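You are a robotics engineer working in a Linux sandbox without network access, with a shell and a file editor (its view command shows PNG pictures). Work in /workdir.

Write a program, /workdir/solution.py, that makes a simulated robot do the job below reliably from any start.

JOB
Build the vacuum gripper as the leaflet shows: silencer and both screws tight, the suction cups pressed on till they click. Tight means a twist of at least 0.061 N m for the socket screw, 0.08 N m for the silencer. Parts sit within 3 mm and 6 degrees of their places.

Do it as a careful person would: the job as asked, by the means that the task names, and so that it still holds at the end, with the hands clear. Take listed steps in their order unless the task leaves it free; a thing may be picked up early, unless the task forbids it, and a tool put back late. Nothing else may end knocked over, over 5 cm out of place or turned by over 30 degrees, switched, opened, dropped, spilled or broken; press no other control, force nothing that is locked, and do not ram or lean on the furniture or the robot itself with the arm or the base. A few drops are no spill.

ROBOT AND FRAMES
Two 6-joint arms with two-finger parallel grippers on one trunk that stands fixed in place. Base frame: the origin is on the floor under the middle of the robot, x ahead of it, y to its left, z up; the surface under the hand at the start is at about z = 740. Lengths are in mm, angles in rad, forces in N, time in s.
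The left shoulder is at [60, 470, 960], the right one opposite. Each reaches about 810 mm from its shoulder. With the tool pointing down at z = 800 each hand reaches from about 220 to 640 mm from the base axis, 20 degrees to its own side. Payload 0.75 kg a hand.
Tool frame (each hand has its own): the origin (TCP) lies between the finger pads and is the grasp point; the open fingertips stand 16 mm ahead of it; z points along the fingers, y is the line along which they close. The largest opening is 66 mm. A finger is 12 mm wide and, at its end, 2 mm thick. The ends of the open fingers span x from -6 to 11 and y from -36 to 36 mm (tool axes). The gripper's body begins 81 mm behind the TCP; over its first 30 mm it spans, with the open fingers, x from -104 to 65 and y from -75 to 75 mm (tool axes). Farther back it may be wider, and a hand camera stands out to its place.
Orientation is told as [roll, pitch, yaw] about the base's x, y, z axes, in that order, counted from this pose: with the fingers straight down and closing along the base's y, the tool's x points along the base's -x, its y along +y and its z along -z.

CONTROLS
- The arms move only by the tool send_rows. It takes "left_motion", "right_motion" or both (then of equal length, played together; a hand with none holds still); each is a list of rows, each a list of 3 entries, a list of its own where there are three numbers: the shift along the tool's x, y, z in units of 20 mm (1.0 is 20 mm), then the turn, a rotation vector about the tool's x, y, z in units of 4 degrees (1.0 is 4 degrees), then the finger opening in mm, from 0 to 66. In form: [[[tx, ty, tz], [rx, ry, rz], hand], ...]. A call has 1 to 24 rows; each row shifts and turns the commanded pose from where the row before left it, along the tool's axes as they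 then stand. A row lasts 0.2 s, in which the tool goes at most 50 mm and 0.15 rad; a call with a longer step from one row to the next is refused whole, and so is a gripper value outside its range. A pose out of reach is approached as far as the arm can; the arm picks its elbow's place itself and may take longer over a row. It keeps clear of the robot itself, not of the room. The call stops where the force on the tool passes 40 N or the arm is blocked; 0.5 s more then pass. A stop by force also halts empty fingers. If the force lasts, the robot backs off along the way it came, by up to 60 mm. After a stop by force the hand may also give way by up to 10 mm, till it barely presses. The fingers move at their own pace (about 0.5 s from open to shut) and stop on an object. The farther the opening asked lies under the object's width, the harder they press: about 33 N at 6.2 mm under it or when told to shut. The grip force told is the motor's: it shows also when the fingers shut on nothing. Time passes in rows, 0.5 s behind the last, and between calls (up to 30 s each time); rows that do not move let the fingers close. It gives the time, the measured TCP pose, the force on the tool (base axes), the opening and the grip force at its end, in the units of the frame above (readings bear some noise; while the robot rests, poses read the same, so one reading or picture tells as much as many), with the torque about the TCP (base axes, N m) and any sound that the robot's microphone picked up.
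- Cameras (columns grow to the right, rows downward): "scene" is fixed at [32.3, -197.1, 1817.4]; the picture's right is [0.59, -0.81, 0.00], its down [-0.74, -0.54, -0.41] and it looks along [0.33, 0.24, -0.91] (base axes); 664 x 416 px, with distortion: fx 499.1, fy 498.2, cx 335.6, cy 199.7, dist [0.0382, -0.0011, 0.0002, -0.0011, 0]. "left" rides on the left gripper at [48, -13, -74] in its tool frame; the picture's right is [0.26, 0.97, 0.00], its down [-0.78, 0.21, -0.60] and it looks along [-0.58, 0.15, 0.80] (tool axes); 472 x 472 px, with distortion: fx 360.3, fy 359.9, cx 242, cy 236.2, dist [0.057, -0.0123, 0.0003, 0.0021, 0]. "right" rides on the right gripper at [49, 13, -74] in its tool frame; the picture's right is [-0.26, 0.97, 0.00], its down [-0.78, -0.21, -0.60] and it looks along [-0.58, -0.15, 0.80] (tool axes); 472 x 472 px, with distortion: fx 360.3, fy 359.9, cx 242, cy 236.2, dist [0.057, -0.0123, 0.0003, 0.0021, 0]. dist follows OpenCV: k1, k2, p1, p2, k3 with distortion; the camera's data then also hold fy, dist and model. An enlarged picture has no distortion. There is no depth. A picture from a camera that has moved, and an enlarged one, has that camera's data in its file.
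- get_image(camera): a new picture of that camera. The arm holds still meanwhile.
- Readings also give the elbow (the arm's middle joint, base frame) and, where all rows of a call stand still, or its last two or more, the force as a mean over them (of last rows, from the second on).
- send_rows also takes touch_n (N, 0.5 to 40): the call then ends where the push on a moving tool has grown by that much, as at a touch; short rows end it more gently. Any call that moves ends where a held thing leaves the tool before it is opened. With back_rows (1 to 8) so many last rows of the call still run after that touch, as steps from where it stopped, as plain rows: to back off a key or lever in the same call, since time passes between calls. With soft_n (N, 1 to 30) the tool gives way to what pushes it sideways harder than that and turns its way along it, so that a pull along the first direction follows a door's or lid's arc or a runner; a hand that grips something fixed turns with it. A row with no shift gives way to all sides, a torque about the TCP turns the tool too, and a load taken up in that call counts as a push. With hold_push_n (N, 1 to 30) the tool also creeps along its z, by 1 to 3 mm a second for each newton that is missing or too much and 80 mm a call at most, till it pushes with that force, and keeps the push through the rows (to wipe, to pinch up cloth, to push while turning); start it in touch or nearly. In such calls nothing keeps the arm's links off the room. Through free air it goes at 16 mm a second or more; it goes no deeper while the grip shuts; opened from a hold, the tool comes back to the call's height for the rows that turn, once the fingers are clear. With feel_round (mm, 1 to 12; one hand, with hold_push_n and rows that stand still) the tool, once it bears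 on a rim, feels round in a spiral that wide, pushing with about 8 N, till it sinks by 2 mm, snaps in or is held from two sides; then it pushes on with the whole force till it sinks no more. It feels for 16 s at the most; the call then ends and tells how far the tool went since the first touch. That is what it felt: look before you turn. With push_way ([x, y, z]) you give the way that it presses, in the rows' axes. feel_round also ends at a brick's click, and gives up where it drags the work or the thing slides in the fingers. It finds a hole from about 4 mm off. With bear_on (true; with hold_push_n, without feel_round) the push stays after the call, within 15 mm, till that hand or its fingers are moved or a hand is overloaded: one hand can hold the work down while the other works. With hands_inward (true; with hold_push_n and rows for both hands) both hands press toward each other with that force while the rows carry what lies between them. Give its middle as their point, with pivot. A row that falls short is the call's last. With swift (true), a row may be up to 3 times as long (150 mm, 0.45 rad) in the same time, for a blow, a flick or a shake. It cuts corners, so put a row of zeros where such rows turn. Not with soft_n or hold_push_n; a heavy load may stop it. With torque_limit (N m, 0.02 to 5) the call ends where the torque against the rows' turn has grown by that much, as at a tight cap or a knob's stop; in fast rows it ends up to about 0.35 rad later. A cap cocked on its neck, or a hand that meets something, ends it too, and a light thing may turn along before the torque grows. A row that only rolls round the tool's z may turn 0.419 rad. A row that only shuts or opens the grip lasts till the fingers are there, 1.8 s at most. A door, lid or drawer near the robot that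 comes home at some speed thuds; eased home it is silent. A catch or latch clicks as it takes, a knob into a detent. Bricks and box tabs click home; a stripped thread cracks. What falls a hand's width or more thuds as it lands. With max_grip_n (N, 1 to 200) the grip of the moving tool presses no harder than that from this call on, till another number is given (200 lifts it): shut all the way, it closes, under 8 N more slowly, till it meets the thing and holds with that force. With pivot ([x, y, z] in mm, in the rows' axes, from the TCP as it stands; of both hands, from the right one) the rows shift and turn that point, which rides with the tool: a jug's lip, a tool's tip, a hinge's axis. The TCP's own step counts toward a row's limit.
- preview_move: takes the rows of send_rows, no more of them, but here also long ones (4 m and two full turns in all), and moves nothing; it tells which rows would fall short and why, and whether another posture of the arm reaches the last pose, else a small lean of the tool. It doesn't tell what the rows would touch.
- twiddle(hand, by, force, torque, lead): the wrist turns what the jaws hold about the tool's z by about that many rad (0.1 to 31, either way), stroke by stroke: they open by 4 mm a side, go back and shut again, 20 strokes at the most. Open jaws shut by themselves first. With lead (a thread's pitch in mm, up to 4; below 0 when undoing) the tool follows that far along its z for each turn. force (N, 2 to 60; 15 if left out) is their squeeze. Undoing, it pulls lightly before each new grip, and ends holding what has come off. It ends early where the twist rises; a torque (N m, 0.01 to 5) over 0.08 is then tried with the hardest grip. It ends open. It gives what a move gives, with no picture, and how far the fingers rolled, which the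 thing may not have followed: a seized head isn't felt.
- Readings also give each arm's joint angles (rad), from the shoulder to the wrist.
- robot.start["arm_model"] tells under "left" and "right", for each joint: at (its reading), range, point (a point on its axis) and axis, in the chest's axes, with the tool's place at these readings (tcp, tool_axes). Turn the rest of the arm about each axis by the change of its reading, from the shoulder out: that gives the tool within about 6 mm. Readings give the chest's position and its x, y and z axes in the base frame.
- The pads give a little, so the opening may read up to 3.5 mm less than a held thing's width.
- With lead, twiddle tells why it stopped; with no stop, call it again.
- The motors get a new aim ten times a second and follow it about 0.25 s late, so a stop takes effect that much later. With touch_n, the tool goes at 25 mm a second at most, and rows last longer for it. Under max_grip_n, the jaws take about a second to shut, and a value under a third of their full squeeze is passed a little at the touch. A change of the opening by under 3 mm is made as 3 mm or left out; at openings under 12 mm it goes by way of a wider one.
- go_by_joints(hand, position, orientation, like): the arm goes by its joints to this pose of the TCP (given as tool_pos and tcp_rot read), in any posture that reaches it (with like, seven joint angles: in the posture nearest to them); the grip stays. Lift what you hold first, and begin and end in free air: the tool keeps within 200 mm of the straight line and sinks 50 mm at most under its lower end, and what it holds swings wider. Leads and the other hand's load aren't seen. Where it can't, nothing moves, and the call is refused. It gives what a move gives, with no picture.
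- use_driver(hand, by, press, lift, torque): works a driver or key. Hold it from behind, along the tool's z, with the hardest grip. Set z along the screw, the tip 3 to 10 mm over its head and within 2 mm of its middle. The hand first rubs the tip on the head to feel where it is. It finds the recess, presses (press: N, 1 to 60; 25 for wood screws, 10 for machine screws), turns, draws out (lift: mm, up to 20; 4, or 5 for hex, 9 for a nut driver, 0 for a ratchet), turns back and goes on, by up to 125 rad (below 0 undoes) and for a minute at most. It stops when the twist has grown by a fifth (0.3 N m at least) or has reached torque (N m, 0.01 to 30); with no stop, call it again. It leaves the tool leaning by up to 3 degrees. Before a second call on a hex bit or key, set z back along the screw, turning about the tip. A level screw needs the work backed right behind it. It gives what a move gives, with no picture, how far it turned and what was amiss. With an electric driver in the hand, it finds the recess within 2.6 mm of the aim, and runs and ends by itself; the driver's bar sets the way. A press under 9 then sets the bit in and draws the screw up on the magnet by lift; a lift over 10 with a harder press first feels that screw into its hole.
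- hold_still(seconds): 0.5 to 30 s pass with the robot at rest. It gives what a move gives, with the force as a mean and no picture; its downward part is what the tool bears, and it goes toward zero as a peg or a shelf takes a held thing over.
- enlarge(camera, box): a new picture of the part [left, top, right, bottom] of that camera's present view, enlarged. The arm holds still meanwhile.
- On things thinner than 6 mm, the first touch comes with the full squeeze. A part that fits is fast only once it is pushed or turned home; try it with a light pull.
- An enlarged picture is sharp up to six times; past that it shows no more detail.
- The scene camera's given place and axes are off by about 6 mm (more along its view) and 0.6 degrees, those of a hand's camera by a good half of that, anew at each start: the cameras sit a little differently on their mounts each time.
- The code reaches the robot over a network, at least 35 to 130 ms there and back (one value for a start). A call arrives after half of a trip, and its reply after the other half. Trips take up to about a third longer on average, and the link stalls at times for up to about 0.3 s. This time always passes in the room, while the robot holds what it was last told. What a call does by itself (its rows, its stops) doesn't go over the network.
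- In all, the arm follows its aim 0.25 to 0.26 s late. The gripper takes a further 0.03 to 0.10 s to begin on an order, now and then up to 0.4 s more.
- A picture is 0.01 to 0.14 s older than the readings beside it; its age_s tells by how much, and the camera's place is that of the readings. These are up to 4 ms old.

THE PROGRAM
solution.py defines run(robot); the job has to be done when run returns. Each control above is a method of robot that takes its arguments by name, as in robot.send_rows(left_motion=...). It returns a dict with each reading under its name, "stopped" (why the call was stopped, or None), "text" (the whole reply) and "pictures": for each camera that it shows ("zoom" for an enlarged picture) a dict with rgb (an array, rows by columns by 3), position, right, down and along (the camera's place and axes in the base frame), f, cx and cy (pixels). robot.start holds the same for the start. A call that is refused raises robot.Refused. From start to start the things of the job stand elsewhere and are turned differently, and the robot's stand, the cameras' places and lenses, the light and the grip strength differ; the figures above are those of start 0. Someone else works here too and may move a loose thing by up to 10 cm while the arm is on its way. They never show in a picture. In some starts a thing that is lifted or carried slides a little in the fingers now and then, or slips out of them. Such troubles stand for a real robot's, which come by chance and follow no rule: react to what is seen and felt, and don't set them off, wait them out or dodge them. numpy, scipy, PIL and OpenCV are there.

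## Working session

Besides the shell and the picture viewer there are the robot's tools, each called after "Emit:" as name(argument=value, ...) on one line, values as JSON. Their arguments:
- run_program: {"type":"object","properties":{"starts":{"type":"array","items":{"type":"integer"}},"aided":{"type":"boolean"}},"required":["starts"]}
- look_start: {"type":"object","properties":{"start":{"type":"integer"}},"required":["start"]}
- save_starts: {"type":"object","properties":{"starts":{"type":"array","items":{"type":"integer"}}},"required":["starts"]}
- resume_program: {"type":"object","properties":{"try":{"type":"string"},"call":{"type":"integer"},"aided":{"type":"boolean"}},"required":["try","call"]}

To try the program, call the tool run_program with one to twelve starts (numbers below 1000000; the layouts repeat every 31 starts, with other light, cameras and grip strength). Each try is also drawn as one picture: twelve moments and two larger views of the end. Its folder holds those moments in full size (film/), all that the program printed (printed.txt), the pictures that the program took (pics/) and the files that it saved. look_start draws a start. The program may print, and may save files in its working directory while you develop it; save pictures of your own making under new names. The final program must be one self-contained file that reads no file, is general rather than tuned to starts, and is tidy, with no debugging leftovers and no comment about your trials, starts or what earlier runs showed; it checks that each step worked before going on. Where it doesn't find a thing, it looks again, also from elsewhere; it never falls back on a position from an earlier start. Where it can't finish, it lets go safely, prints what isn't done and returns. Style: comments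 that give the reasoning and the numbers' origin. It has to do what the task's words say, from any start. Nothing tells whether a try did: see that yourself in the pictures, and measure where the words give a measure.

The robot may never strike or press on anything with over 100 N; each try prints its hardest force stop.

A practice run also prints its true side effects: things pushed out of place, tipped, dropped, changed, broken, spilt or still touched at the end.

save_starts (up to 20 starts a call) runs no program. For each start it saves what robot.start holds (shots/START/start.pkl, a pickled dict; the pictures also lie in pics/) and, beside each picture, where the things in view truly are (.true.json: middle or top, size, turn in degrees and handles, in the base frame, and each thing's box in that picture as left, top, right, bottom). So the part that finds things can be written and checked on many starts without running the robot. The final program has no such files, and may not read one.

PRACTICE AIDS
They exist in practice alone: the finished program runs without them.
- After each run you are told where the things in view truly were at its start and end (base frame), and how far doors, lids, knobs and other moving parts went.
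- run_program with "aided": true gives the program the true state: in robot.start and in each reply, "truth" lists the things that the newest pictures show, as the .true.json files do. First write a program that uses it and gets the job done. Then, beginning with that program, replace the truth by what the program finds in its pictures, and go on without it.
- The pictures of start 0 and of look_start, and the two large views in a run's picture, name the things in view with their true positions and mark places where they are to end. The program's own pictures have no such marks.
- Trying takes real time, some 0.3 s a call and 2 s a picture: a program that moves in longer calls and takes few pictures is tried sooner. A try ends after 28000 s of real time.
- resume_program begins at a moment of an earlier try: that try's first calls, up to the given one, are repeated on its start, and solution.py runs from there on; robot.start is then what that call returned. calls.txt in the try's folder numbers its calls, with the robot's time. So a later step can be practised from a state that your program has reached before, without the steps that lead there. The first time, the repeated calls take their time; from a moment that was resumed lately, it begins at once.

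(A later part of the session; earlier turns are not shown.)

```bash
cd /workdir; cat src/35_body.py src/40_parts.py src/50_survey.py
```

```text
# ---------------------------------------------------------------------------------------------
# The body, and calibrating the arms on it. Its axes: origin in the middle of its top, x toward
# the black ejector, z up. Sizes here and below were measured on the parts.
# ---------------------------------------------------------------------------------------------

TABLE = 740.0
BODY_TOP = TABLE + 61.5
BODY_HALF = (72.0, 52.0)
STEM_HOLES = np.array([(52, 34, 0), (-52, 34, 0), (52, -34, 0), (-52, -34, 0)], float)
SCREW_HOLES = np.array([(24, 0, 3), (-24, 0, 3)], float)  # the tops of the two bosses
PORT = np.array([112.0, 0.0, -10.0])                      # the silencer's thread in the ejector


def rectangle_edges(half_x, half_y, z=0.0, spacing=3.5):
    edges = []
    for s in (1, -1):
        edges += [straight_edge((-half_x, s * half_y, z), (half_x, s * half_y, z), (0, s, 0),
                                int(2 * half_x / spacing)),
                  straight_edge((s * half_x, -half_y, z), (s * half_x, half_y, z), (s, 0, 0),
                                int(2 * half_y / spacing))]
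    return edges


BODY_EDGES = np.concatenate(rectangle_edges(*BODY_HALF)
                            + [round_edge(hole, 6.0, 24, hole=True) for hole in STEM_HOLES]
                            + [round_edge(hole, 2.35, 12, hole=True) for hole in SCREW_HOLES])


def blueness(view):
    red, green, blue = view.colours()
    return blue - (red + green) / 2


def fit_body(view, guess, reaches, spread=(15, 0.1), hidden=None):
    """The fit of the body's top in a picture, and the body's pose in the camera's axes."""
    plane, start = blueness(view), inverse(view.camera) @ guess
    hidden = grown(view.fingers if hidden is None else view.fingers | hidden, 3)
    fit = Fit(lambda x: [(view, plane, hidden, nudged(start, x))], lambda _: BODY_EDGES,
              np.repeat(spread, 3), reaches)
    return fit, nudged(start, fit.x)


def spot_body(view):
    """Find the body with no idea of where it is: a blue top of its size, with its holes."""
    red, green, blue = view.colours(1.2)
    is_blue = (blue > 1.5 * red + 8) & (blue > 1.15 * green)
    count, labels, stats, _ = cv2.connectedComponentsWithStats(is_blue.astype(np.uint8))
    for label in 1 + np.argsort(-stats[1:count, cv2.CC_STAT_AREA])[:2]:
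        patch = labels == label
        top = patch & (blue > 0.72 * np.percentile(blue[patch], 70))  # its sides lie in the shade
        if top.sum() < 2000:
            continue
        spots = view.on_level(np.argwhere(top)[:, ::-1], BODY_TOP)
        middle, sides, degrees = cv2.minAreaRect(spots[:, :2].astype(np.float32))
        if not (115 < max(sides) < 180 and 80 < min(sides) < 135):
            continue
        for quarter in ((0, 1) if sides[0] > sides[1] else (1, 0)):
            guess = frame(about_z(np.radians(degrees + 90 * quarter)), (*middle, BODY_TOP))
            fit, pose = fit_body(view, guess, (9, 9, 6, 4, 2, 1))
            if fit.share > 0.75 and fit.count > 170:
                return fit, pose
    return None


class Calibration:
    """Finds the body's place, and each arm's joint offsets and camera mount, from sightings.

    The readings are off by an angle at each joint that stays the same through a run. Every
    picture of the fixed body tells the camera's true pose, so a few of them give these angles.
    """

    # The likely sizes of the six joint offsets, of the mount's shift and of its turn.
    SPREAD = np.array([0.02, 0.012, 0.012, 0.06, 0.04, 0.06, 3, 3, 3, 0.004, 0.004, 0.004])
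    # How well the readings and this model can place a camera at best.
    FLOOR = np.diag(np.repeat([0.4, 0.002], 3) ** 2)

    def __init__(self, arms, body):
        self.arms, self.body = arms, body
        self.x = np.r_[body[:2, 3], bearing(body[:3, 0]), np.zeros(12 * len(arms))]
        self.sightings, self.fingertips = [], {}

    def add(self, view, fit, in_camera):
        # The top looks the same after half a turn.
        if (view.camera @ in_camera)[:3, 0] @ self.body[:3, 0] < 0:
            in_camera = in_camera @ frame(about_z(np.pi))
        weight = np.linalg.cholesky(np.linalg.inv(fit.covariance + self.FLOOR)).T
        self.sightings.append((view.arm, view.reading, inverse(in_camera), weight))

    def adopt(self, x):
        self.body = frame(about_z(x[2]), (x[0], x[1], BODY_TOP))
        for arm, own in zip(self.arms, x[3:].reshape(-1, 12) * self.SPREAD):
            arm.offsets, arm.mount = own[:6], nudged(arm.given_mount, own[6:])

    def misses(self, x):
        self.adopt(x)
        misses = [x[3:]]
        for arm, reading, camera_in_body, weight in self.sightings:
            camera = forward(arm.hand, reading + arm.offsets) @ arm.mount
            error = camera_in_body @ inverse(camera) @ self.body
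            small_turn = (error[2, 1], error[0, 2], error[1, 0])
            misses.append(weight @ np.r_[error[:3, 3], small_turn])
        for arm, seen in self.fingertips.items():
            misses.append((apply(inverse(arm.mount), (0, 0, TIP)) - seen) / (0.3, 0.3, 0.5))
        return np.concatenate(misses)

    def solve(self):
        self.x = least_squares(self.misses, self.x, loss="soft_l1", f_scale=3.0, x_scale="jac",
                               max_nfev=25, ftol=1e-4).x
        self.adopt(self.x)
        trace_calibration(self)  #DEV


# ---------------------------------------------------------------------------------------------
# The loose parts. Each has its origin in the middle of the end that goes in first, and z up.
# ---------------------------------------------------------------------------------------------


class Turned:
    """A kind of round part. Its profile lists (height, radius) of what has the part's colour."""

    def __init__(self, name, profile, mix, ceiling=255):
        self.name, self.profile = name, np.array(profile, float)
        self.mix, self.ceiling = np.array(mix, np.float32), ceiling
        self.height, self.radius = self.profile.max(0)

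    def plane(self, view):
        """A mix of red, green and blue in which the part is brighter than what lies behind it."""
        return np.minimum(np.tensordot(self.mix, view.colours(), 1), self.ceiling)

    def radius_at(self, z):
        return np.interp(z, *self.profile.T, left=-1, right=-1)

    def outline(self, in_camera):
        """The silhouette: those rims and flanks that the camera's rays only graze."""
        eye = inverse(in_camera)[:3, 3]
        closed = np.r_[self.profile[:1] * (1, 0), self.profile, self.profile[-1:] * (1, 0)]
        sides = unit(np.diff(closed, axis=0))
        edges = []
        for (z, r), (rise, widening) in zip(self.profile, sides[:-1] + sides[1:]):
            rim = round_edge((0, 0, z), r, int(5 * r) + 12)
            rim[:, 2] = rim[:, 2] * rise - UP * widening
            edges.append(rim)
        for (z0, r0), (z1, r1) in zip(self.profile, self.profile[1:]):
            grazing = (r0 - (r1 - r0) / max(z1 - z0, 1e-6) * (z0 - eye[2])) / max(length(eye[:2]), 1e-6)
            if z1 - z0 > 2 and abs(grazing) < 1:
                for side in (1, -1):
                    out = about_z(bearing(eye) + side * np.arccos(grazing))[:, 0]
                    edges.append(straight_edge(out * r0 + UP * z0, out * r1 + UP * z1, out,
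                                               int((z1 - z0) * length(unit(eye)[:2])) + 1))
        edges = np.concatenate(edges)
        steps = np.linspace(-1, 1, 60)
        on_rays = edges[:, :1] + unit(edges[:, :1] - eye) * (45 * steps * abs(steps))[:, None]
        depth = self.radius_at(on_rays[..., 2]) - np.linalg.norm(on_rays[..., :2], axis=2)
        return edges[depth.max(1) < 0.03]


STEM = Turned("stem", [(0, 4.8), (1, 5.85), (16, 5.85), (16.01, 9.5), (18.6, 9.5), (18.61, 6.25),
                       (42.7, 6.25), (44, 5), (44.01, 3.5), (50.7, 3.5), (52, 2.3)], (0.5, 0, -1), 5)
CUP = Turned("cup", [(0, 8.5), (9, 8.5), (12.5, 14.45), (13.6, 14.45), (17, 10), (19.5, 14.45),
                     (20.6, 14.45), (23.5, 10), (28, 16)], (1, -1, 0))
SILENCER = Turned("silencer", [(12.4, 9.5), (39, 9.5), (41, 7.5)], (1, -0.7, 0))
SCREW = Turned("screw", [(0, 2), (0.5, 2.45), (33, 2.45), (33.01, 4.25), (38, 4.25)], (1, 0, -1))


def fit_part(kind, views, guess, spread, reaches, hidden=None):
    """The fit of a part that lies still while it is pictured, and its pose."""
    seen = [(view, kind.plane(view), grown(view.fingers, 3), inverse(view.camera)) for view in views]
    fit = Fit(lambda x: [(view, plane, mask, to_camera @ nudged(guess, x))
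                         for view, plane, mask, to_camera in seen], kind.outline, spread, reaches)
    return fit, nudged(guess, fit.x)


def keeper_edges():
    """The top of the H-shaped keeper: two crossbars joined by a spine along x."""
    z, edges = KEEPER_THICKNESS, []
    for s in (1, -1):
        edges += [straight_edge((s * 65, -47, z), (s * 65, 47, z), (s, 0, 0), 30),
                  straight_edge((-39, s * 15, z), (39, s * 15, z), (0, s, 0), 26),
                  round_edge((s * 24, 0, z), 2.9, 14, hole=True)]
        for t in (1, -1):
            edges += [straight_edge((s * 39, t * 47, z), (s * 65, t * 47, z), (0, t, 0), 9),
                      straight_edge((s * 39, t * 15, z), (s * 39, t * 47, z), (-s, 0, 0), 10),
                      round_edge((s * 52, t * 34, z), 6.75, 24, hole=True)]
    return np.concatenate(edges)


KEEPER_THICKNESS = 8.0
KEEPER_EDGES = keeper_edges()


# ---------------------------------------------------------------------------------------------
# Looking over the bench
# ---------------------------------------------------------------------------------------------

# Radius from the shoulder, angle toward the bench's middle, and the tool's tilt. The upper half of
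# each picture is free of the fingers; these halves cover the bench from 170 to 830 mm out.
SURVEY = ((390, 1.15, 0.0), (410, 0.65, 0.0), (520, 0.8, 0.2), (520, 0.25, 0.2), (400, 0.05, 0.0),
          (260, -0.05, -0.3), (260, 0.55, -0.3), (280, 1.1, -0.3))
HIGH = 1050.0  # a TCP height at which the fingers pass over everything, the leaflet included


def polar_pose(hand, radius, inward, tilt, z=HIGH):
    heading = -SIDE[hand] * inward
    place = shoulder(hand) + about_z(heading) @ (radius, 0, 0)
    return frame(tool_turn(heading, tilt), (place[0], place[1], z))


def parked(hand):
    return polar_pose(hand, 300, 0.1, 0.0)


def facing(arm, eye, target):
    """The tool pose that has its camera at eye, and the target above the fingers in the picture."""
    sight = arm.mount[:3, :3] @ unit((0, -0.3, 1))  # in the tool's axes
    way = unit(target - eye)
    tilt = np.arccos(min(-way[2] / np.hypot(sight[0], sight[2]), 1)) - np.arctan2(-sight[0], sight[2])
    turn = tool_turn(bearing(way) - bearing(tool_turn(0, tilt) @ sight), tilt)
    return frame(turn, eye - turn @ arm.mount[:3, 3])


def calibration_poses(arm, body):
    """Poses that show the body from unlike postures, so that the joints' offsets come apart."""
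    target, base = body[:3, 3], shoulder(arm.hand)
    away = (target - base)[:2]
    for around, short, z in ((0.42, 170, 1000), (0.12, 290, 985), (-0.36, 170, 1000),
                             (-0.2, 100, 1080), (0.1, 110, 1010)):
        radius = np.clip(length(away) - short, 230, 470)
        eye = base + about_z(bearing(away) + SIDE[arm.hand] * around) @ (radius, 0, 0)
        yield facing(arm, np.array([max(eye[0], 190), eye[1], z]), target)


def survey(arm):
    views = []
    for pose in SURVEY:
        arm.swing([polar_pose(arm.hand, *pose)])
        views.append(arm.look())
    return views


def balance_on_table(arm, views):
    """Take out the camera's colour cast: the green mat, which fills the pictures, is the reference."""
    upper = np.concatenate([view.raw[:140:4, ::4].reshape(-1, 3) for view in views]) + 1.0
    ratios = np.log(upper / upper[:, 1:2])
    greenish = ratios[ratios[:, 0] + ratios[:, 2] < -0.2]
    arm.white_balance = (np.array([0.76, 1.0, 0.84]) / np.exp(np.median(greenish, 0))).astype(np.float32)


def calibrate(arms, views):
    found = [(view, *seen) for view in views if (seen := spot_body(view))]
    if not found:
        raise Trouble("the blue body is nowhere to be seen")
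    view, _, in_camera = max(found, key=lambda item: item[1].count / length(item[2][:3, 3]))
    # The ejector is the dark end.
    shade = 0.0
    for seer, _, pose in found:
        ends = seer.pixels(apply(pose, [[(s * x, 0, -10) for x in range(90, 126, 5)] for s in (1, -1)]))
        if seer.shows(ends).all():
            same = np.sign((seer.camera @ pose)[:3, 0] @ (view.camera @ in_camera)[:3, 0])
            shade += same * np.subtract(*np.median(seer.at(seer.colours()[1], ends), 1))
    body = view.camera @ in_camera
    yaw = bearing(body[:3, 0]) + np.pi * (shade > 0)
    middle = view.on_level(view.pixels(in_camera[:3, 3]), BODY_TOP)
    calibration = Calibration(arms, frame(about_z(yaw), middle))
    for sighting in found:
        calibration.add(*sighting)
    for arm in arms:
        tips = fingertips_in_camera([view for view in views if view.arm is arm])
        if tips is not None:
            calibration.fingertips[arm] = tips
    calibration.solve()
    for arm in arms:
        for pose in calibration_poses(arm, calibration.body):
            arm.swing([pose])
            known = any(sighting[0] is arm for sighting in calibration.sightings)
            view = arm.look(calibration.body[:3, 3], 125 if known else 170)
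            if seen := spot_body(view):
                calibration.add(view, *seen)
                if not known:
                    calibration.solve()
            log('cal view', seen and (seen[0].count, seen[0].share))  #DEV
            views.append(view)
        arm.swing([parked(arm.hand)], rest=0)
    calibration.solve()
    return calibration
```

```bash
cd /workdir; cat dev/hooks.py dev/off.py dev/build.py dev/xlib.py dev/sv.py dev/lg.sh dev/layouts.py dev/x_cal.py; ls runs | tail -12; ls tmp | head -50
```

```text
import pickle, time, base64, sys, io
np.set_printoptions(precision=2, suppress=True, linewidth=170)
DEV = dict(n=0, calls=0, t=0, save=True, log=None)
def log(*a):
    if DEV['log'] is None: DEV['log'] = open('log.txt', 'w') if DEV['save'] else sys.stdout
    print('[%d %.0fs v%d]' % (DEV['calls'], DEV['t'], DEV['n']), *a, file=DEV['log'], flush=True)
def trace_view(v):
    DEV['n'] += 1; v.n = DEV['n']
    if DEV['save']:
        pickle.dump(dict(raw=v.raw, f=v.f, centre=v.centre, reading=v.reading, opening=v.opening, hand=v.arm.hand, offsets=v.arm.offsets, mount=v.arm.mount, given=v.arm.given_mount, wb=v.arm.white_balance), open('v%03d.pkl' % v.n, 'wb'))
def trace_fit(fit, sights, outline):
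    for view, plane, hidden, pose in sights(fit.x):
        im = getattr(view, 'im', None)
        if im is None:
            im = view.im = view.raw[:, :, ::-1].copy()
        px, _ = outline_in(view, outline(pose), pose); ok = view.shows(px, hidden)
        for p, o in zip(px, ok):
            if o: cv2.circle(im, (int(p[0]*8), int(p[1]*8)), 6, (255, 0, 255), -1, cv2.LINE_AA, 3)
        cv2.imwrite(('' if DEV['save'] else '/workdir/tmp/') + 'o%03d.jpg' % view.n, im, [1, 95])
def trace_send(a):
    if DEV['save']:
        with open('sends.pkl', 'ab') as f: pickle.dump((DEV['calls'], a.hand, backward(a.hand, a.aim), a.reading, a.way, a.read('contact_force'), a.read('ft_torque'), a.opening), f)
def trace_calibration(c):
    m = c.misses(c.x)[24:]
    log('calib body', c.body[:2, 3], 'yaw %.2f' % np.degrees(c.x[2]), 'n', len(c.sightings), 'rms %.2f' % np.sqrt((m**2).mean()), 'tips', m[6*len(c.sightings):])
    for a in c.arms: log('   ', a.hand, np.degrees(a.offsets), a.mount[:3, 3] - a.given_mount[:3, 3])
class Spy:
    def __init__(s, robot): s.robot = robot; s.start = robot.start; s.Refused = robot.Refused; s.truth = robot.start.get('truth'); s.verbose = False
    def __getattr__(s, name):
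        f = getattr(s.robot, name)
        def g(**kw):
            DEV['calls'] += 1
            r = f(**kw); DEV['t'] = r.get('time', DEV['t'])
            if r.get('truth'): s.truth = r['truth']
            if 'time' in r:
                h = kw.get('hand') or ('left' if 'left_motion' in kw else 'right')
                extra = {k: v for k, v in r.items() if not k.startswith(('left_', 'right_', 'chest')) and k not in ('text', 'time', 'truth', 'pictures') and 'joints allow' not in k and v}
                opts = {k: v for k, v in kw.items() if 'motion' not in k}
                if s.verbose or extra or name != 'send_rows':
                    log('  >', name[:7], h[0], len(kw.get(h + '_motion', [])), opts or '', r[h + '_tool_pos'], 'F', r[h + '_contact_force'], 'Tz', r[h + '_ft_torque'][2], 'w', r[h + '_grip_width'], r[h + '_gripper_force'], extra or '')
            return r
        return g
    def true(s, name, near=None):
        L = [t for t in s.truth or [] if t['name'] == name]
        if near is not None: L.sort(key=lambda t: length(np.array(t['centre'])[:2] - near[:2]))
        return L
class _P(pickle.Pickler):
    def persistent_id(s, o): return 'robot' if isinstance(o, Spy) else None
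    def reducer_override(s, o):
        if isinstance(o, type) and globals().get(o.__name__) is o and o.__module__ == __name__: return getattr, (DEV['spy'], 'cls_' + o.__name__)
        return NotImplemented
def checkpoint(obj, name):
    b = io.BytesIO(); _P(b).dump((obj, DEV['calls'], DEV['n'], {h: {k: v for k, v in p.items()} for h, p in DEV['spy'].start['pictures'].items() if h != 'scene'}))
    import zlib; open('ck_%s_%d.pkl' % (name, DEV['calls']), 'wb').write(zlib.compress(b.getvalue())); log('checkpoint', name)
def spy(robot):
    s = DEV['spy'] = Spy(robot)
    for k, v in list(globals().items()):
        if isinstance(v, type): s.__dict__['cls_' + k] = v
    s.start = dict(s.start)
    s.start['pictures'] = {h: dict(p, rgb=np.zeros_like(p['rgb']) if h != 'scene' else p['rgb']) for h, p in s.start['pictures'].items()}
    return s
def restore(s, data=None):
    import zlib
    u = pickle.Unpickler(io.BytesIO(zlib.decompress(data or base64.b64decode(STATE)))); u.persistent_load = lambda _: s
    obj, DEV['calls'], DEV['n'], s.start['pictures'] = u.load()
    return obj
# offline helpers: exec the sources with hooks, load saved views
import sys,glob,os,types
_src=''.join(open(f).read() for f in sorted(glob.glob('/workdir/src/*.py')))+open('/workdir/dev/hooks.py').read()
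open('/workdir/tmp/all.py','w').write(_src)
exec(compile(_src,'/workdir/tmp/all.py','exec'))
DEV['save']=False
def loadview(run,n,arm=None):
    d=pickle.load(open(glob.glob('/workdir/runs/%s/v%03d.pkl'%(run,n))[0],'rb'))
    a=Arm.__new__(Arm) if arm is None else arm
    if arm is None: a.hand=d['hand'];a.offsets=d['offsets'];a.mount=d['mount'];a.given_mount=d['given'];a.white_balance=d['wb']
    v=View.__new__(View); v.arm=a; v.reading=d['reading']; v.opening=d['opening']; v.raw=d['raw']; v.f=d['f']; v.centre=d['centre']
    v.size=np.array(v.raw.shape[1::-1]); v.n=n
    v.fingers=v.filled([v.pixels(apply(inverse(a.mount),finger_corners(v.opening,s))) for s in (1,-1)])
    return v
def show(ims,cols,scale=1,name='m'):
    ims=[(getattr(i,'im',None) if getattr(i,'im',None) is not None else i.raw[:,:,::-1]) if isinstance(i,View) else i for i in ims]
    ims=[cv2.resize(np.ascontiguousarray(i),None,fx=scale,fy=scale,interpolation=cv2.INTER_CUBIC if scale>1 else cv2.INTER_AREA) for i in ims]
    H=max(i.shape[0] for i in ims);W=max(i.shape[1] for i in ims);n=(len(ims)+cols-1)//cols
    m=np.zeros((H*n,W*cols,3),np.uint8)
    for k,i in enumerate(ims): m[k//cols*H:k//cols*H+i.shape[0],k%cols*W:k%cols*W+i.shape[1]]=i if i.ndim==3 else i[...,None]
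    cv2.imwrite('/workdir/tmp/%s.png'%name,m)
def loadck(path):
    class R: start={'pictures':{}}; Refused=Exception
    s=spy(R()); return restore(s,open(glob.glob('/workdir/runs/'+path)[0],'rb').read())
import sys,glob,re,base64,os
# build.py            -> final (no #DEV lines);  build.py devfile [state.pkl] -> with dev hooks
src=''.join(open(f).read() for f in sorted(glob.glob('/workdir/src/*.py')))
if len(sys.argv)>1:
    src+=open('/workdir/dev/hooks.py').read()
    if len(sys.argv)>2: src+='\nSTATE=%r\n'%base64.b64encode(open(sys.argv[2],'rb').read())
    src+=open(sys.argv[1]).read()
else:
    src=''.join(l for l in src.splitlines(True) if not l.rstrip().endswith('#DEV')).rstrip()+'\n'
open(os.environ.get('OUT','/workdir/solution.py'),'w').write(src)
compile(src,'solution.py','exec')
def tr(robot,name,near):
    L=robot.true(name,np.array(near,float)); return L and (L[0]['centre'],L[0]['tilt'],L[0]['yaw'],L[0].get('foot_top_z'))
def xloc(a,kind,p):
    v=a.look(np.array(p)+UP*kind.height/2,kind.height*.8)
    T=inverse(v.camera)@frame(None,p)
    T=best_shift(v,kind.plane(v),v.fingers,kind.outline(T),T,8,20)
    f,P=fit_part(kind,[v],v.camera@T,[3,3,1.5,.01,.01,1e-6],(3,2,1,.5)); log('loc',kind.name,P[:3,3],f.count,'%.2f'%f.share); return P
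def xpick(a,kind,p,h,tilt=0,x=0,dyaw=0,opening=40,force=200):
    p=np.array(p,float); Rt=tool_turn(bearing(p-shoulder(a.hand))+dyaw,tilt)
    G=lambda p: frame(Rt,p+UP*h-Rt[:,0]*x)
    a.grip=opening
    a.swing([raised(G(p),150),raised(G(p),60)]); 
    P=xloc(a,kind,p) if kind is not SCREW else frame(None,p)
    g=G(P[:3,3]); a.line(raised(g,kind.height-h+22)); a.settle(raised(g,kind.height-h+22)); a.line(g,pace=12); a.settle(g); log('at grasp',a.pose[:3,3]-g[:3,3])
    held=inverse(a.pose)@P; held[1,3]=0
    a.set_grip(0,force); log('grip',a.opening,a.read('gripper_force'))
    a.line(raised(a.pose,110),pace=20)
    return held
def xinhand(a,kind,held):
    v=a.look(apply(a.pose@held,(0,0,12)),24)
    T=inverse(a.mount)@held
    f,P=fit_part(kind,[v],a.pose@held,[2,2,2,.05,.05,1e-6],(3,2,1,.5,.3)); H=inverse(a.pose)@P
    log('inhand',held[:3,3],held[:3,2],'->',H[:3,3],H[:3,2],f.count,'%.2f'%f.share,np.sqrt(np.diag(f.covariance))*[1,1,1,57,57,0],'world mid',apply(P,(0,0,kind.height/2)))
    return H
def xover(a,held,p,dyaw=0):
    # tool pose with the held part upright at p
    u=held[:3,2]; tilt=np.arctan2(u[0],-u[2]) 
    R0=tool_turn(bearing(p-shoulder(a.hand))+dyaw,0); Rt=turn_onto(R0@u,UP)@R0
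    return frame(Rt,p-Rt@held[:3,3])
def xinsert(robot,a,kind,name,held,mouth,forces=(0,3,8,14,20,26,26),err=(0,0,0),dyaw=0,opening=34):
    T0=xover(a,held,mouth+err,dyaw)
    a.swing([raised(T0,70)]); T=raised(T0,5); a.line(T); a.settle(T); log('stretch',stretch(a.hand,T))
    xinhand(a,kind,held); log('hover',apply(a.pose,held[:3,3])-mouth,tr(robot,name,mouth))
    robot.verbose=True
    for F in forces:
        d=min(apply(a.pose,held[:3,3])[2]-mouth[2],0)-2
        a.press(raised(T0,d),F+.01); log('F',F,'foot',apply(a.pose,held[:3,3])-mouth,'rot',np.degrees(turn_vector(T0[:3,:3].T@a.pose[:3,:3])))
    xinhand(a,kind,held); log(tr(robot,name,mouth))
    d=apply(a.pose,held[:3,3])[2]-mouth[2]
    a.press(raised(T0,d),0); log('relaxed',apply(a.pose,held[:3,3])-mouth)
    robot.verbose=False
    if opening:
        a.set_grip(opening); log('opened',apply(a.pose,held[:3,3])-mouth)
        a.line(raised(a.pose,70)); a.look(mouth+UP*15,40); log(tr(robot,name,mouth))

def xkeeper(v,guess,spread=(8,8,2,.01,.01,.1),reaches=(6,4,2,1,.6)):
    plane=v.colours()[0]; T=inverse(v.camera)@guess
    f=Fit(lambda x:[(v,plane,grown(v.fingers,3),nudged(T,x))],lambda _:KEEPER_EDGES,spread,reaches); P=nudged(guess,f.x)
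    log('keeper',P[:3,3],np.degrees(bearing(P[:3,0])),P[:3,2],f.count,'%.2f'%f.share,'x',f.x*[1,1,1,57,57,57]); return P
def xscrewin(robot,a,held,mouth,T0,depths=(0,-3,-8,-14,-20,-26,-30,-33)):
    robot.verbose=True; T=raised(T0,4)
    for z in depths:
        a.line(raised(T0,z),pace=3,start=T,free=False); T=raised(T0,z); f=apply(a.pose,held[:3,3])-mouth; log('z',z,f)
        if f[2]-z>6: break
    a.press(raised(T0,f[2]),3); log('pressed',apply(a.pose,held[:3,3])-mouth)
    robot.verbose=False
    xinhand(a,SCREW,held); log(tr(robot,'socket screw',mouth))
def xtwiddle(robot,a,name,mouth,held,n=3,**kw):
    for i in range(n):
        r=a.call('twiddle',hand=a.hand,by=31,**kw); log('foot',apply(a.pose,held[:3,3])-mouth,'q',a.reading)
        a.look(mouth,30); log(tr(robot,name,mouth))
        if r['stopped']: break
    a.way*=0; a.anchor(); a.grip=a.opening
def roll(a,by,step=.4,rest=0,**kw):
    n=int(np.ceil(abs(by)/step))
    return a.call('send_rows',**{a.hand+'_motion':[[[0,0,0],[0,0,np.degrees(by/n)/4],a.grip]]*n+[[[0,0,0],[0,0,0],a.grip]]*rest},**kw)
# sv.py run cols scale n n n-m ... : montage of saved views (overlay if there is one, suffix r for raw)
import sys,pickle,cv2,numpy as np,os,glob
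run=glob.glob('/workdir/runs/'+sys.argv[1])[0];cols=int(sys.argv[2]);sc=float(sys.argv[3]);ns=[]
for a in sys.argv[4:]:
    raw=a.endswith('r');a=a.rstrip('r')
    ns+=[(n,raw) for n in (range(int(a.split('-')[0]),int(a.split('-')[1])+1) if '-' in a else [int(a)])]
ims=[]
for n,raw in ns:
    o='%s/o%03d.jpg'%(run,n)
    if not os.path.exists('%s/v%03d.pkl'%(run,n)): continue
    i=cv2.imread(o) if os.path.exists(o) and not raw else np.ascontiguousarray(pickle.load(open('%s/v%03d.pkl'%(run,n),'rb'))['raw'][:,:,::-1])
    i=cv2.resize(i,None,fx=sc,fy=sc,interpolation=cv2.INTER_CUBIC if sc>1 else cv2.INTER_AREA);cv2.putText(i,str(n),(4,14),0,0.45,(0,255,255),1);ims.append(i)
H=max(i.shape[0] for i in ims);W=max(i.shape[1] for i in ims);n=(len(ims)+cols-1)//cols
m=np.zeros((H*n,W*min(cols,len(ims)),3),np.uint8)
for k,i in enumerate(ims): m[k//cols*H:k//cols*H+i.shape[0],k%cols*W:k%cols*W+i.shape[1]]=i
cv2.imwrite('/workdir/tmp/m.png',m)
#!/bin/bash
# compact log: merges verbose call lines
sed -E 's/  > send_ro [lr] [0-9]+ +\[[^]]*\]//; s/ Tz [-0-9.]+//; s/ +/ /g' /workdir/runs/$1/log.txt | awk '/^\[[0-9]+ [0-9]+s v[0-9]+\] F \[/{sub(/^\[[^]]*\]/,""); p=$0; next} {print $0 p; p=""}' | cut -c1-${2:-260}
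import json,glob,numpy as np
def layout(s):
    L=[]
    for f in glob.glob('/workdir/shots/%d/pics/*.true.json'%s):
        j=json.load(open(f)); j=j if isinstance(j,list) else next(v for v in j.values() if isinstance(v,list))
        for t in j:
            if not any(u['name']==t['name'] and u['centre']==t['centre'] for u in L): L.append(t)
    return L
if __name__=='__main__':
  for s in range(31):
    L=layout(s); g=lambda n:[t for t in L if t['name']==n]
    b=None
    for n,o in (('silencer block',(120,100)),('peg board',(80,260)),('stem board',(80,-270))):
        if g(n) and b is None: b=np.array(g(n)[0]['centre'][:2])+o
    r=lambda p:'%3d/%3d'%(np.hypot(p[0]-60,p[1]-470),np.hypot(p[0]-60,p[1]+470))
    sb=g('screw block'); sc=''
    if sb:
        c=np.array(sb[0]['centre'][:2]);y=np.radians(sb[0]['yaw']);d=np.array([np.cos(y),np.sin(y)]); sc='y%4d '%sb[0]['yaw']+r(c-45*d)+' '+r(c-12*d)
    print('%2d'%s,b.astype(int),'port',r(b+(0,-112)),'holes',r(b+(0,24)),r(b-(0,24)),'| screws',sc,'| sil',*[r(t['centre']) for t in g('silencer')])
def run(robot):
    robot=spy(robot)
    arms=[Arm(robot,h) for h in SIDE]; views=[]
    arms[1].swing([parked('right')])
    for a in arms:
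        own=survey(a); balance_on_table(a,own); views+=own; log(a.white_balance)
    t=time.process_time()
    c=calibrate(arms,views); log('cpu',time.process_time()-t)
    checkpoint(c,'cal')
    pickle.dump(robot.truth,open('truth.pkl','wb'))
019_start0
020_start0
021_start0
022_start0
023_start0
023_start11
023_start15
023_start21
023_start3
023_start30
023_start5
023_start7
a.py
all.py
fk2.py
m.png
o013.jpg
o014.jpg
o015.jpg
o016.jpg
o017.jpg
o018.jpg
o019.jpg
o020.jpg
o021.jpg
o022.jpg
o023.jpg
o024.jpg
o025.jpg
o026.jpg
o027.jpg
o028.jpg
o029.jpg
o030.jpg
o031.jpg
o032.jpg
o033.jpg
o034.jpg
poses.pkl
x.py
xx.py
```

View /workdir/start0/pics/000_scene.png

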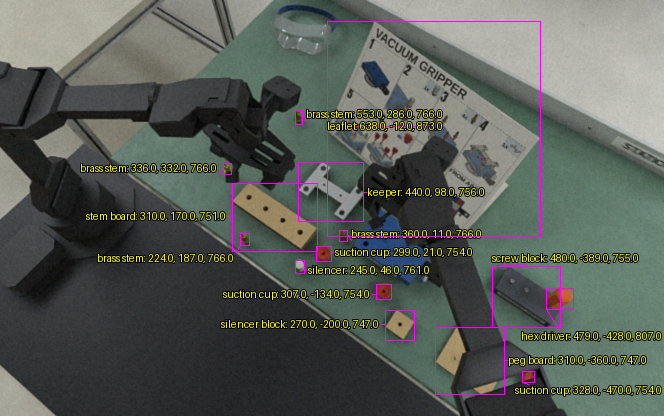

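```bash
cd /workdir; ls runs/023_start0; cut -c1-200 runs/023_start0/log.txt | head -120
```

```text
calls.txt
ck_cal_67.pkl
film
film.png
log.txt
o001.jpg
o009.jpg
o015.jpg
o018.jpg
o019.jpg
o026.jpg
o027.jpg
o028.jpg
o029.jpg
o030.jpg
o031.jpg
o032.jpg
o033.jpg
o034.jpg
o035.jpg
o036.jpg
pics
printed.txt
sends.pkl
solution.py
truth.pkl
v001.pkl
v002.pkl
v003.pkl
v004.pkl
v005.pkl
v006.pkl
v007.pkl
v008.pkl
v009.pkl
v010.pkl
v011.pkl
v012.pkl
v013.pkl
v014.pkl
v015.pkl
v016.pkl
v017.pkl
v018.pkl
v019.pkl
v020.pkl
v021.pkl
v022.pkl
v023.pkl
v024.pkl
v025.pkl
v026.pkl
v027.pkl
v028.pkl
v029.pkl
v030.pkl
v031.pkl
v032.pkl
v033.pkl
v034.pkl
v035.pkl
v036.pkl
[4 6s v2] brass stem [360.  11. 766.] 0
[5 6s v3] suction cup [299.  21. 754.] 0
[6 6s v4] suction cup [ 307. -134.  754.] 0
[7 6s v5] suction cup [ 328. -470.  754.] 0
[8 6s v6] silencer [245.  46. 761.] 0
[11 9s v8] brass stem [553. 286. 766.] 0
[20 18s v13] brass stem [336. 332. 766.] 0
[25 22s v16] brass stem [224. 187. 766.] 0
[26 22s v17] silencer [245.  46. 761.] 0
[26 22s v17] [0.96 1.   0.99]
[40 39s v24] suction cup [ 231. -468.  754.] 0
[44 44s v26] [0.95 1.   0.96]
[45 47s v26] calib body [ 394.77 -103.51] yaw -89.94 n 4 rms 0.45 tips [ 0.03 -0.02  0.09  0.14 -0.14 -0.07]
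[45 47s v26]     left [ 0.12  0.14 -0.   -0.71 -0.75  0.46] [0.98 0.39 0.98]
[45 47s v26]     right [-1.11 -0.9   1.07  2.13 -0.22  0.71] [1.86 0.09 2.58]
[47 52s v27] cal view (259, np.float64(0.9961538461538462))
[49 54s v28] cal view (249, np.float64(0.9576923076923077))
[51 57s v29] cal view (254, np.float64(0.9769230769230769))
[53 59s v30] cal view (258, np.float64(0.9923076923076923))
[55 61s v31] cal view (254, np.float64(0.9769230769230769))
[58 69s v32] cal view (256, np.float64(0.9846153846153847))
[60 71s v33] cal view (244, np.float64(0.9384615384615385))
[62 74s v34] cal view (258, np.float64(0.9923076923076923))
[64 76s v35] cal view (258, np.float64(0.9923076923076923))
[66 79s v36] cal view (242, np.float64(1.0))
[67 82s v36] calib body [395.12 -98.88] yaw -89.96 n 14 rms 0.98 tips [-0.16 -0.37 -0.08  1.16 -0.11  0.06]
[67 82s v36]     left [ 0.31 -0.16  0.12 -1.04  0.04  0.78] [1.36 0.81 1.22]
[67 82s v36]     right [-0.81 -0.28  0.22  2.44 -0.06  1.12] [ 1.89 -0.07  2.49]
[67 82s v36] checkpoint cal
[67 82s v36] min z 200 -150 0 0 792.0 eet the robot's body; short by 7.0 mm and 0.0 rad; no clear posture reaches the last pose from here; it does with the tool turned by
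[67 82s v36] min z 220 -150 0 0 768.0 eet the robot's body; short by 5.0 mm and 0.0 rad; no clear posture reaches the last pose from here; it does with the tool turned by
[67 82s v36] min z 240 -150 0 0 760 
[67 82s v36] min z 260 -150 0 0 760 
[67 82s v36] min z 280 -150 0 0 760 
[67 82s v36] min z 200 -150 1.57 0 848.0 eet the robot's body; short by 18.0 mm and 0.07 rad; no clear posture reaches the last pose from here; it does with the tool turned 
[67 82s v36] min z 220 -150 1.57 0 832.0 eet the robot's body; short by 5.0 mm and 0.017 rad; no clear posture reaches the last pose from here; it does with the tool turned 
[67 82s v36] min z 240 -150 1.57 0 760 
[67 82s v36] min z 260 -150 1.57 0 760 
[67 82s v36] min z 280 -150 1.57 0 760 
[67 82s v36] min z 200 -150 0 -0.4 760 
[67 82s v36] min z 220 -150 0 -0.4 760 
[67 82s v36] min z 240 -150 0 -0.4 760 
[67 82s v36] min z 260 -150 0 -0.4 760 
[67 82s v36] min z 280 -150 0 -0.4 760 
[67 82s v36] min z 200 -150 1.57 0.6 856.0 eet the robot's body; short by 8.0 mm and 0.035 rad; no clear posture reaches the last pose from here; it does with the tool turned 
[67 82s v36] min z 220 -150 1.57 0.6 840.0 eet the robot's body; short by 5.0 mm and 0.017 rad; no clear posture reaches the last pose from here; it does with the tool turned 
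[67 82s v36] min z 240 -150 1.57 0.6 784.0 eet the robot's body; short by 7.0 mm and 0.035 rad; no clear posture reaches the last pose from here; it does with the tool turned 
[67 82s v36] min z 260 -150 1.57 0.6 760 
[67 82s v36] min z 280 -150 1.57 0.6 760 
[67 82s v36] min z 200 -470 0 -0.2 808.0 eet the robot's body; short by 4.0 mm and 0.0 rad; no clear posture reaches the last pose from here; it does with the tool turned by
[67 82s v36] min z 220 -470 0 -0.2 760 
[67 82s v36] min z 240 -470 0 -0.2 760 
[67 82s v36] min z 260 -470 0 -0.2 760 
[67 82s v36] min z 200 -470 1.57 -0.2 888 eet the robot's body; short by 8.0 mm and 0.052 rad; no clear posture reaches the last pose from here)
[67 82s v36] min z 220 -470 1.57 -0.2 848.0 eet the robot's body; short by 5.0 mm and 0.035 rad; no clear posture reaches the last pose from here; it does with the tool turned 
[67 82s v36] min z 240 -470 1.57 -0.2 808.0 eet the robot's body; short by 5.0 mm and 0.017 rad; no clear posture reaches the last pose from here; it does with the tool turned 
[67 82s v36] min z 260 -470 1.57 -0.2 760 
[67 82s v36] min z 280 -100 0.5 0.6 760 
[67 82s v36] min z 300 -100 0.5 0.6 760 
[67 82s v36] min z 320 -100 0.5 0.6 760 
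[67 82s v36] min z 340 -100 0.5 0.6 760 
```

```bash
cd /workdir; cat tmp/x.py; echo ------; cat tmp/xx.py | head -60; tail -50 solution.py
```

```text
def run(robot):
    robot=spy(robot)
    arms=[Arm(robot,h) for h in SIDE]; views=[]; T=[]
    arms[1].swing([parked('right')])
    for a in arms:
        own=[]
        for pose in SURVEY:
            a.swing([polar_pose(a.hand, *pose)]); own.append(a.look()); T+=[t for t in robot.truth if not any(u['centre']==t['centre'] for u in T)]
            for t in robot.truth:
                p=np.array(t['centre'])
                if t['name'] in('brass stem','suction cup','silencer') and own[-1].shows(own[-1].project(p)) and DEV.setdefault(str(p),0)<(1+(t['tilt']>5 or t['name']=='silencer')):
                    DEV[str(p)]+=1; a.look(p,70); log(t['name'],p,t['tilt'])
        balance_on_table(a,own); views+=own; log(a.white_balance); a.swing([parked(a.hand)])
    c=calibrate(arms,views)
    checkpoint(c,'cal'); pickle.dump((T,[v.n for v in views]),open('truth.pkl','wb'))
    if abs(c.body[0,3]-395)<2 and abs(c.body[1,3]+99)<2:
      a=arms[1]; robot=robot.robot
      for x,y,hd,tl in [(x,-150,hd,tl) for hd,tl in((0,0),(1.57,0),(0,-.4),(1.57,.6)) for x in (200,220,240,260,280)]+[(x,-470,hd,-.2) for hd in (0,1.57) for x in (200,220,240,260)]+[(x,-100,.5,.6) for x in (280,300,320,340)]:
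        lo,hi=760,888
        def ok(z):
            t=robot.preview_move(right_motion=[a.row(a.aim,frame(tool_turn(hd,tl),(x,y,z)))])['text']; DEV['txt']=t if 'short' in t else DEV.get('txt'); return 'short' not in t
        DEV['txt']=''
        if ok(lo): hi=lo
        while hi-lo>8:
            m=(lo+hi)/2
            if ok(m): hi=m
            else: lo=m
        log('min z',x,y,hd,tl,hi,DEV['txt'][58:190])
------
def tr(robot,name,near):
    L=robot.true(name,np.array(near,float)); return L and (L[0]['centre'],L[0]['tilt'],L[0]['yaw'],L[0].get('foot_top_z'))
def xloc(a,kind,p):
    v=a.look(np.array(p)+UP*kind.height/2,kind.height*.8)
    T=inverse(v.camera)@frame(None,p)
    T=best_shift(v,kind.plane(v),v.fingers,kind.outline(T),T,8,20)
    f,P=fit_part(kind,[v],v.camera@T,[3,3,1.5,.01,.01,1e-6],(3,2,1,.5)); log('loc',kind.name,P[:3,3],f.count,'%.2f'%f.share); return P
def xpick(a,kind,p,h,tilt=0,x=0,dyaw=0,opening=40,force=200):
    p=np.array(p,float); Rt=tool_turn(bearing(p-shoulder(a.hand))+dyaw,tilt)
    G=lambda p: frame(Rt,p+UP*h-Rt[:,0]*x)
    a.grip=opening
    a.swing([raised(G(p),150),raised(G(p),60)]); 
    P=xloc(a,kind,p) if kind is not SCREW else frame(None,p)
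    g=G(P[:3,3]); a.line(raised(g,kind.height-h+22)); a.settle(raised(g,kind.height-h+22)); a.line(g,pace=12); a.settle(g); log('at grasp',a.pose[:3,3]-g[:3,3])
    held=inverse(a.pose)@P; held[1,3]=0
    a.set_grip(0,force); log('grip',a.opening,a.read('gripper_force'))
    a.line(raised(a.pose,110),pace=20)
    return held
def xinhand(a,kind,held):
    v=a.look(apply(a.pose@held,(0,0,12)),24)
    T=inverse(a.mount)@held
    f,P=fit_part(kind,[v],a.pose@held,[2,2,2,.05,.05,1e-6],(3,2,1,.5,.3)); H=inverse(a.pose)@P
    log('inhand',held[:3,3],held[:3,2],'->',H[:3,3],H[:3,2],f.count,'%.2f'%f.share,np.sqrt(np.diag(f.covariance))*[1,1,1,57,57,0],'world mid',apply(P,(0,0,kind.height/2)))
    return H
def xover(a,held,p,dyaw=0):
    # tool pose with the held part upright at p
    u=held[:3,2]; tilt=np.arctan2(u[0],-u[2]) 
    R0=tool_turn(bearing(p-shoulder(a.hand))+dyaw,0); Rt=turn_onto(R0@u,UP)@R0
    return frame(Rt,p-Rt@held[:3,3])
def xinsert(robot,a,kind,name,held,mouth,forces=(0,3,8,14,20,26,26),err=(0,0,0),dyaw=0,opening=34):
    T0=xover(a,held,mouth+err,dyaw)
    a.swing([raised(T0,70)]); T=raised(T0,5); a.line(T); a.settle(T); log('stretch',stretch(a.hand,T))
    xinhand(a,kind,held); log('hover',apply(a.pose,held[:3,3])-mouth,tr(robot,name,mouth))
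    robot.verbose=True
    for F in forces:
        d=min(apply(a.pose,held[:3,3])[2]-mouth[2],0)-2
        a.press(raised(T0,d),F+.01); log('F',F,'foot',apply(a.pose,held[:3,3])-mouth,'rot',np.degrees(turn_vector(T0[:3,:3].T@a.pose[:3,:3])))
    xinhand(a,kind,held); log(tr(robot,name,mouth))
    d=apply(a.pose,held[:3,3])[2]-mouth[2]
    a.press(raised(T0,d),0); log('relaxed',apply(a.pose,held[:3,3])-mouth)
    robot.verbose=False
    if opening:
        a.set_grip(opening); log('opened',apply(a.pose,held[:3,3])-mouth)
        a.line(raised(a.pose,70)); a.look(mouth+UP*15,40); log(tr(robot,name,mouth))

def xkeeper(v,guess,spread=(8,8,2,.01,.01,.1),reaches=(6,4,2,1,.6)):
    plane=v.colours()[0]; T=inverse(v.camera)@guess
    f=Fit(lambda x:[(v,plane,grown(v.fingers,3),nudged(T,x))],lambda _:KEEPER_EDGES,spread,reaches); P=nudged(guess,f.x)
    log('keeper',P[:3,3],np.degrees(bearing(P[:3,0])),P[:3,2],f.count,'%.2f'%f.share,'x',f.x*[1,1,1,57,57,57]); return P
def xscrewin(robot,a,held,mouth,T0,depths=(0,-3,-8,-14,-20,-26,-30,-33)):
    robot.verbose=True; T=raised(T0,4)
    for z in depths:
        a.line(raised(T0,z),pace=3,start=T,free=False); T=raised(T0,z); f=apply(a.pose,held[:3,3])-mouth; log('z',z,f)
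        if f[2]-z>6: break
    a.press(raised(T0,f[2]),3); log('pressed',apply(a.pose,held[:3,3])-mouth)
    robot.verbose=False
    xinhand(a,SCREW,held); log(tr(robot,'socket screw',mouth))
def xtwiddle(robot,a,name,mouth,held,n=3,**kw):
    for i in range(n):
        r=a.call('twiddle',hand=a.hand,by=31,**kw); log('foot',apply(a.pose,held[:3,3])-mouth,'q',a.reading)
        if near is not None: L.sort(key=lambda t: length(np.array(t['centre'])[:2] - near[:2]))
        return L
class _P(pickle.Pickler):
    def persistent_id(s, o): return 'robot' if isinstance(o, Spy) else None
    def reducer_override(s, o):
        if isinstance(o, type) and globals().get(o.__name__) is o and o.__module__ == __name__: return getattr, (DEV['spy'], 'cls_' + o.__name__)
        return NotImplemented
def checkpoint(obj, name):
    b = io.BytesIO(); _P(b).dump((obj, DEV['calls'], DEV['n'], {h: {k: v for k, v in p.items()} for h, p in DEV['spy'].start['pictures'].items() if h != 'scene'}))
    import zlib; open('ck_%s_%d.pkl' % (name, DEV['calls']), 'wb').write(zlib.compress(b.getvalue())); log('checkpoint', name)
def spy(robot):
    s = DEV['spy'] = Spy(robot)
    for k, v in list(globals().items()):
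        if isinstance(v, type): s.__dict__['cls_' + k] = v
    s.start = dict(s.start)
    s.start['pictures'] = {h: dict(p, rgb=np.zeros_like(p['rgb']) if h != 'scene' else p['rgb']) for h, p in s.start['pictures'].items()}
    return s
def restore(s, data=None):
    import zlib
    u = pickle.Unpickler(io.BytesIO(zlib.decompress(data or base64.b64decode(STATE)))); u.persistent_load = lambda _: s
    obj, DEV['calls'], DEV['n'], s.start['pictures'] = u.load()
    return obj
def run(robot):
    robot=spy(robot)
    arms=[Arm(robot,h) for h in SIDE]; views=[]; T=[]
    arms[1].swing([parked('right')])
    for a in arms:
        own=[]
        for pose in SURVEY:
            a.swing([polar_pose(a.hand, *pose)]); own.append(a.look()); T+=[t for t in robot.truth if not any(u['centre']==t['centre'] for u in T)]
            for t in robot.truth:
                p=np.array(t['centre'])
                if t['name'] in('brass stem','suction cup','silencer') and own[-1].shows(own[-1].project(p)) and DEV.setdefault(str(p),0)<(1+(t['tilt']>5 or t['name']=='silencer')):
                    DEV[str(p)]+=1; a.look(p,70); log(t['name'],p,t['tilt'])
        balance_on_table(a,own); views+=own; log(a.white_balance); a.swing([parked(a.hand)])
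    c=calibrate(arms,views)
    checkpoint(c,'cal'); pickle.dump((T,[v.n for v in views]),open('truth.pkl','wb'))
    if abs(c.body[0,3]-395)<2 and abs(c.body[1,3]+99)<2:
      a=arms[1]; robot=robot.robot
      for x,y,hd,tl in [(x,-150,hd,tl) for hd,tl in((0,0),(1.57,0),(0,-.4),(1.57,.6)) for x in (200,220,240,260,280)]+[(x,-470,hd,-.2) for hd in (0,1.57) for x in (200,220,240,260)]+[(x,-100,.5,.6) for x in (280,300,320,340)]:
        lo,hi=760,888
        def ok(z):
            t=robot.preview_move(right_motion=[a.row(a.aim,frame(tool_turn(hd,tl),(x,y,z)))])['text']; DEV['txt']=t if 'short' in t else DEV.get('txt'); return 'short' not in t
        DEV['txt']=''
        if ok(lo): hi=lo
        while hi-lo>8:
            m=(lo+hi)/2
            if ok(m): hi=m
            else: lo=m
        log('min z',x,y,hd,tl,hi,DEV['txt'][58:190])
```

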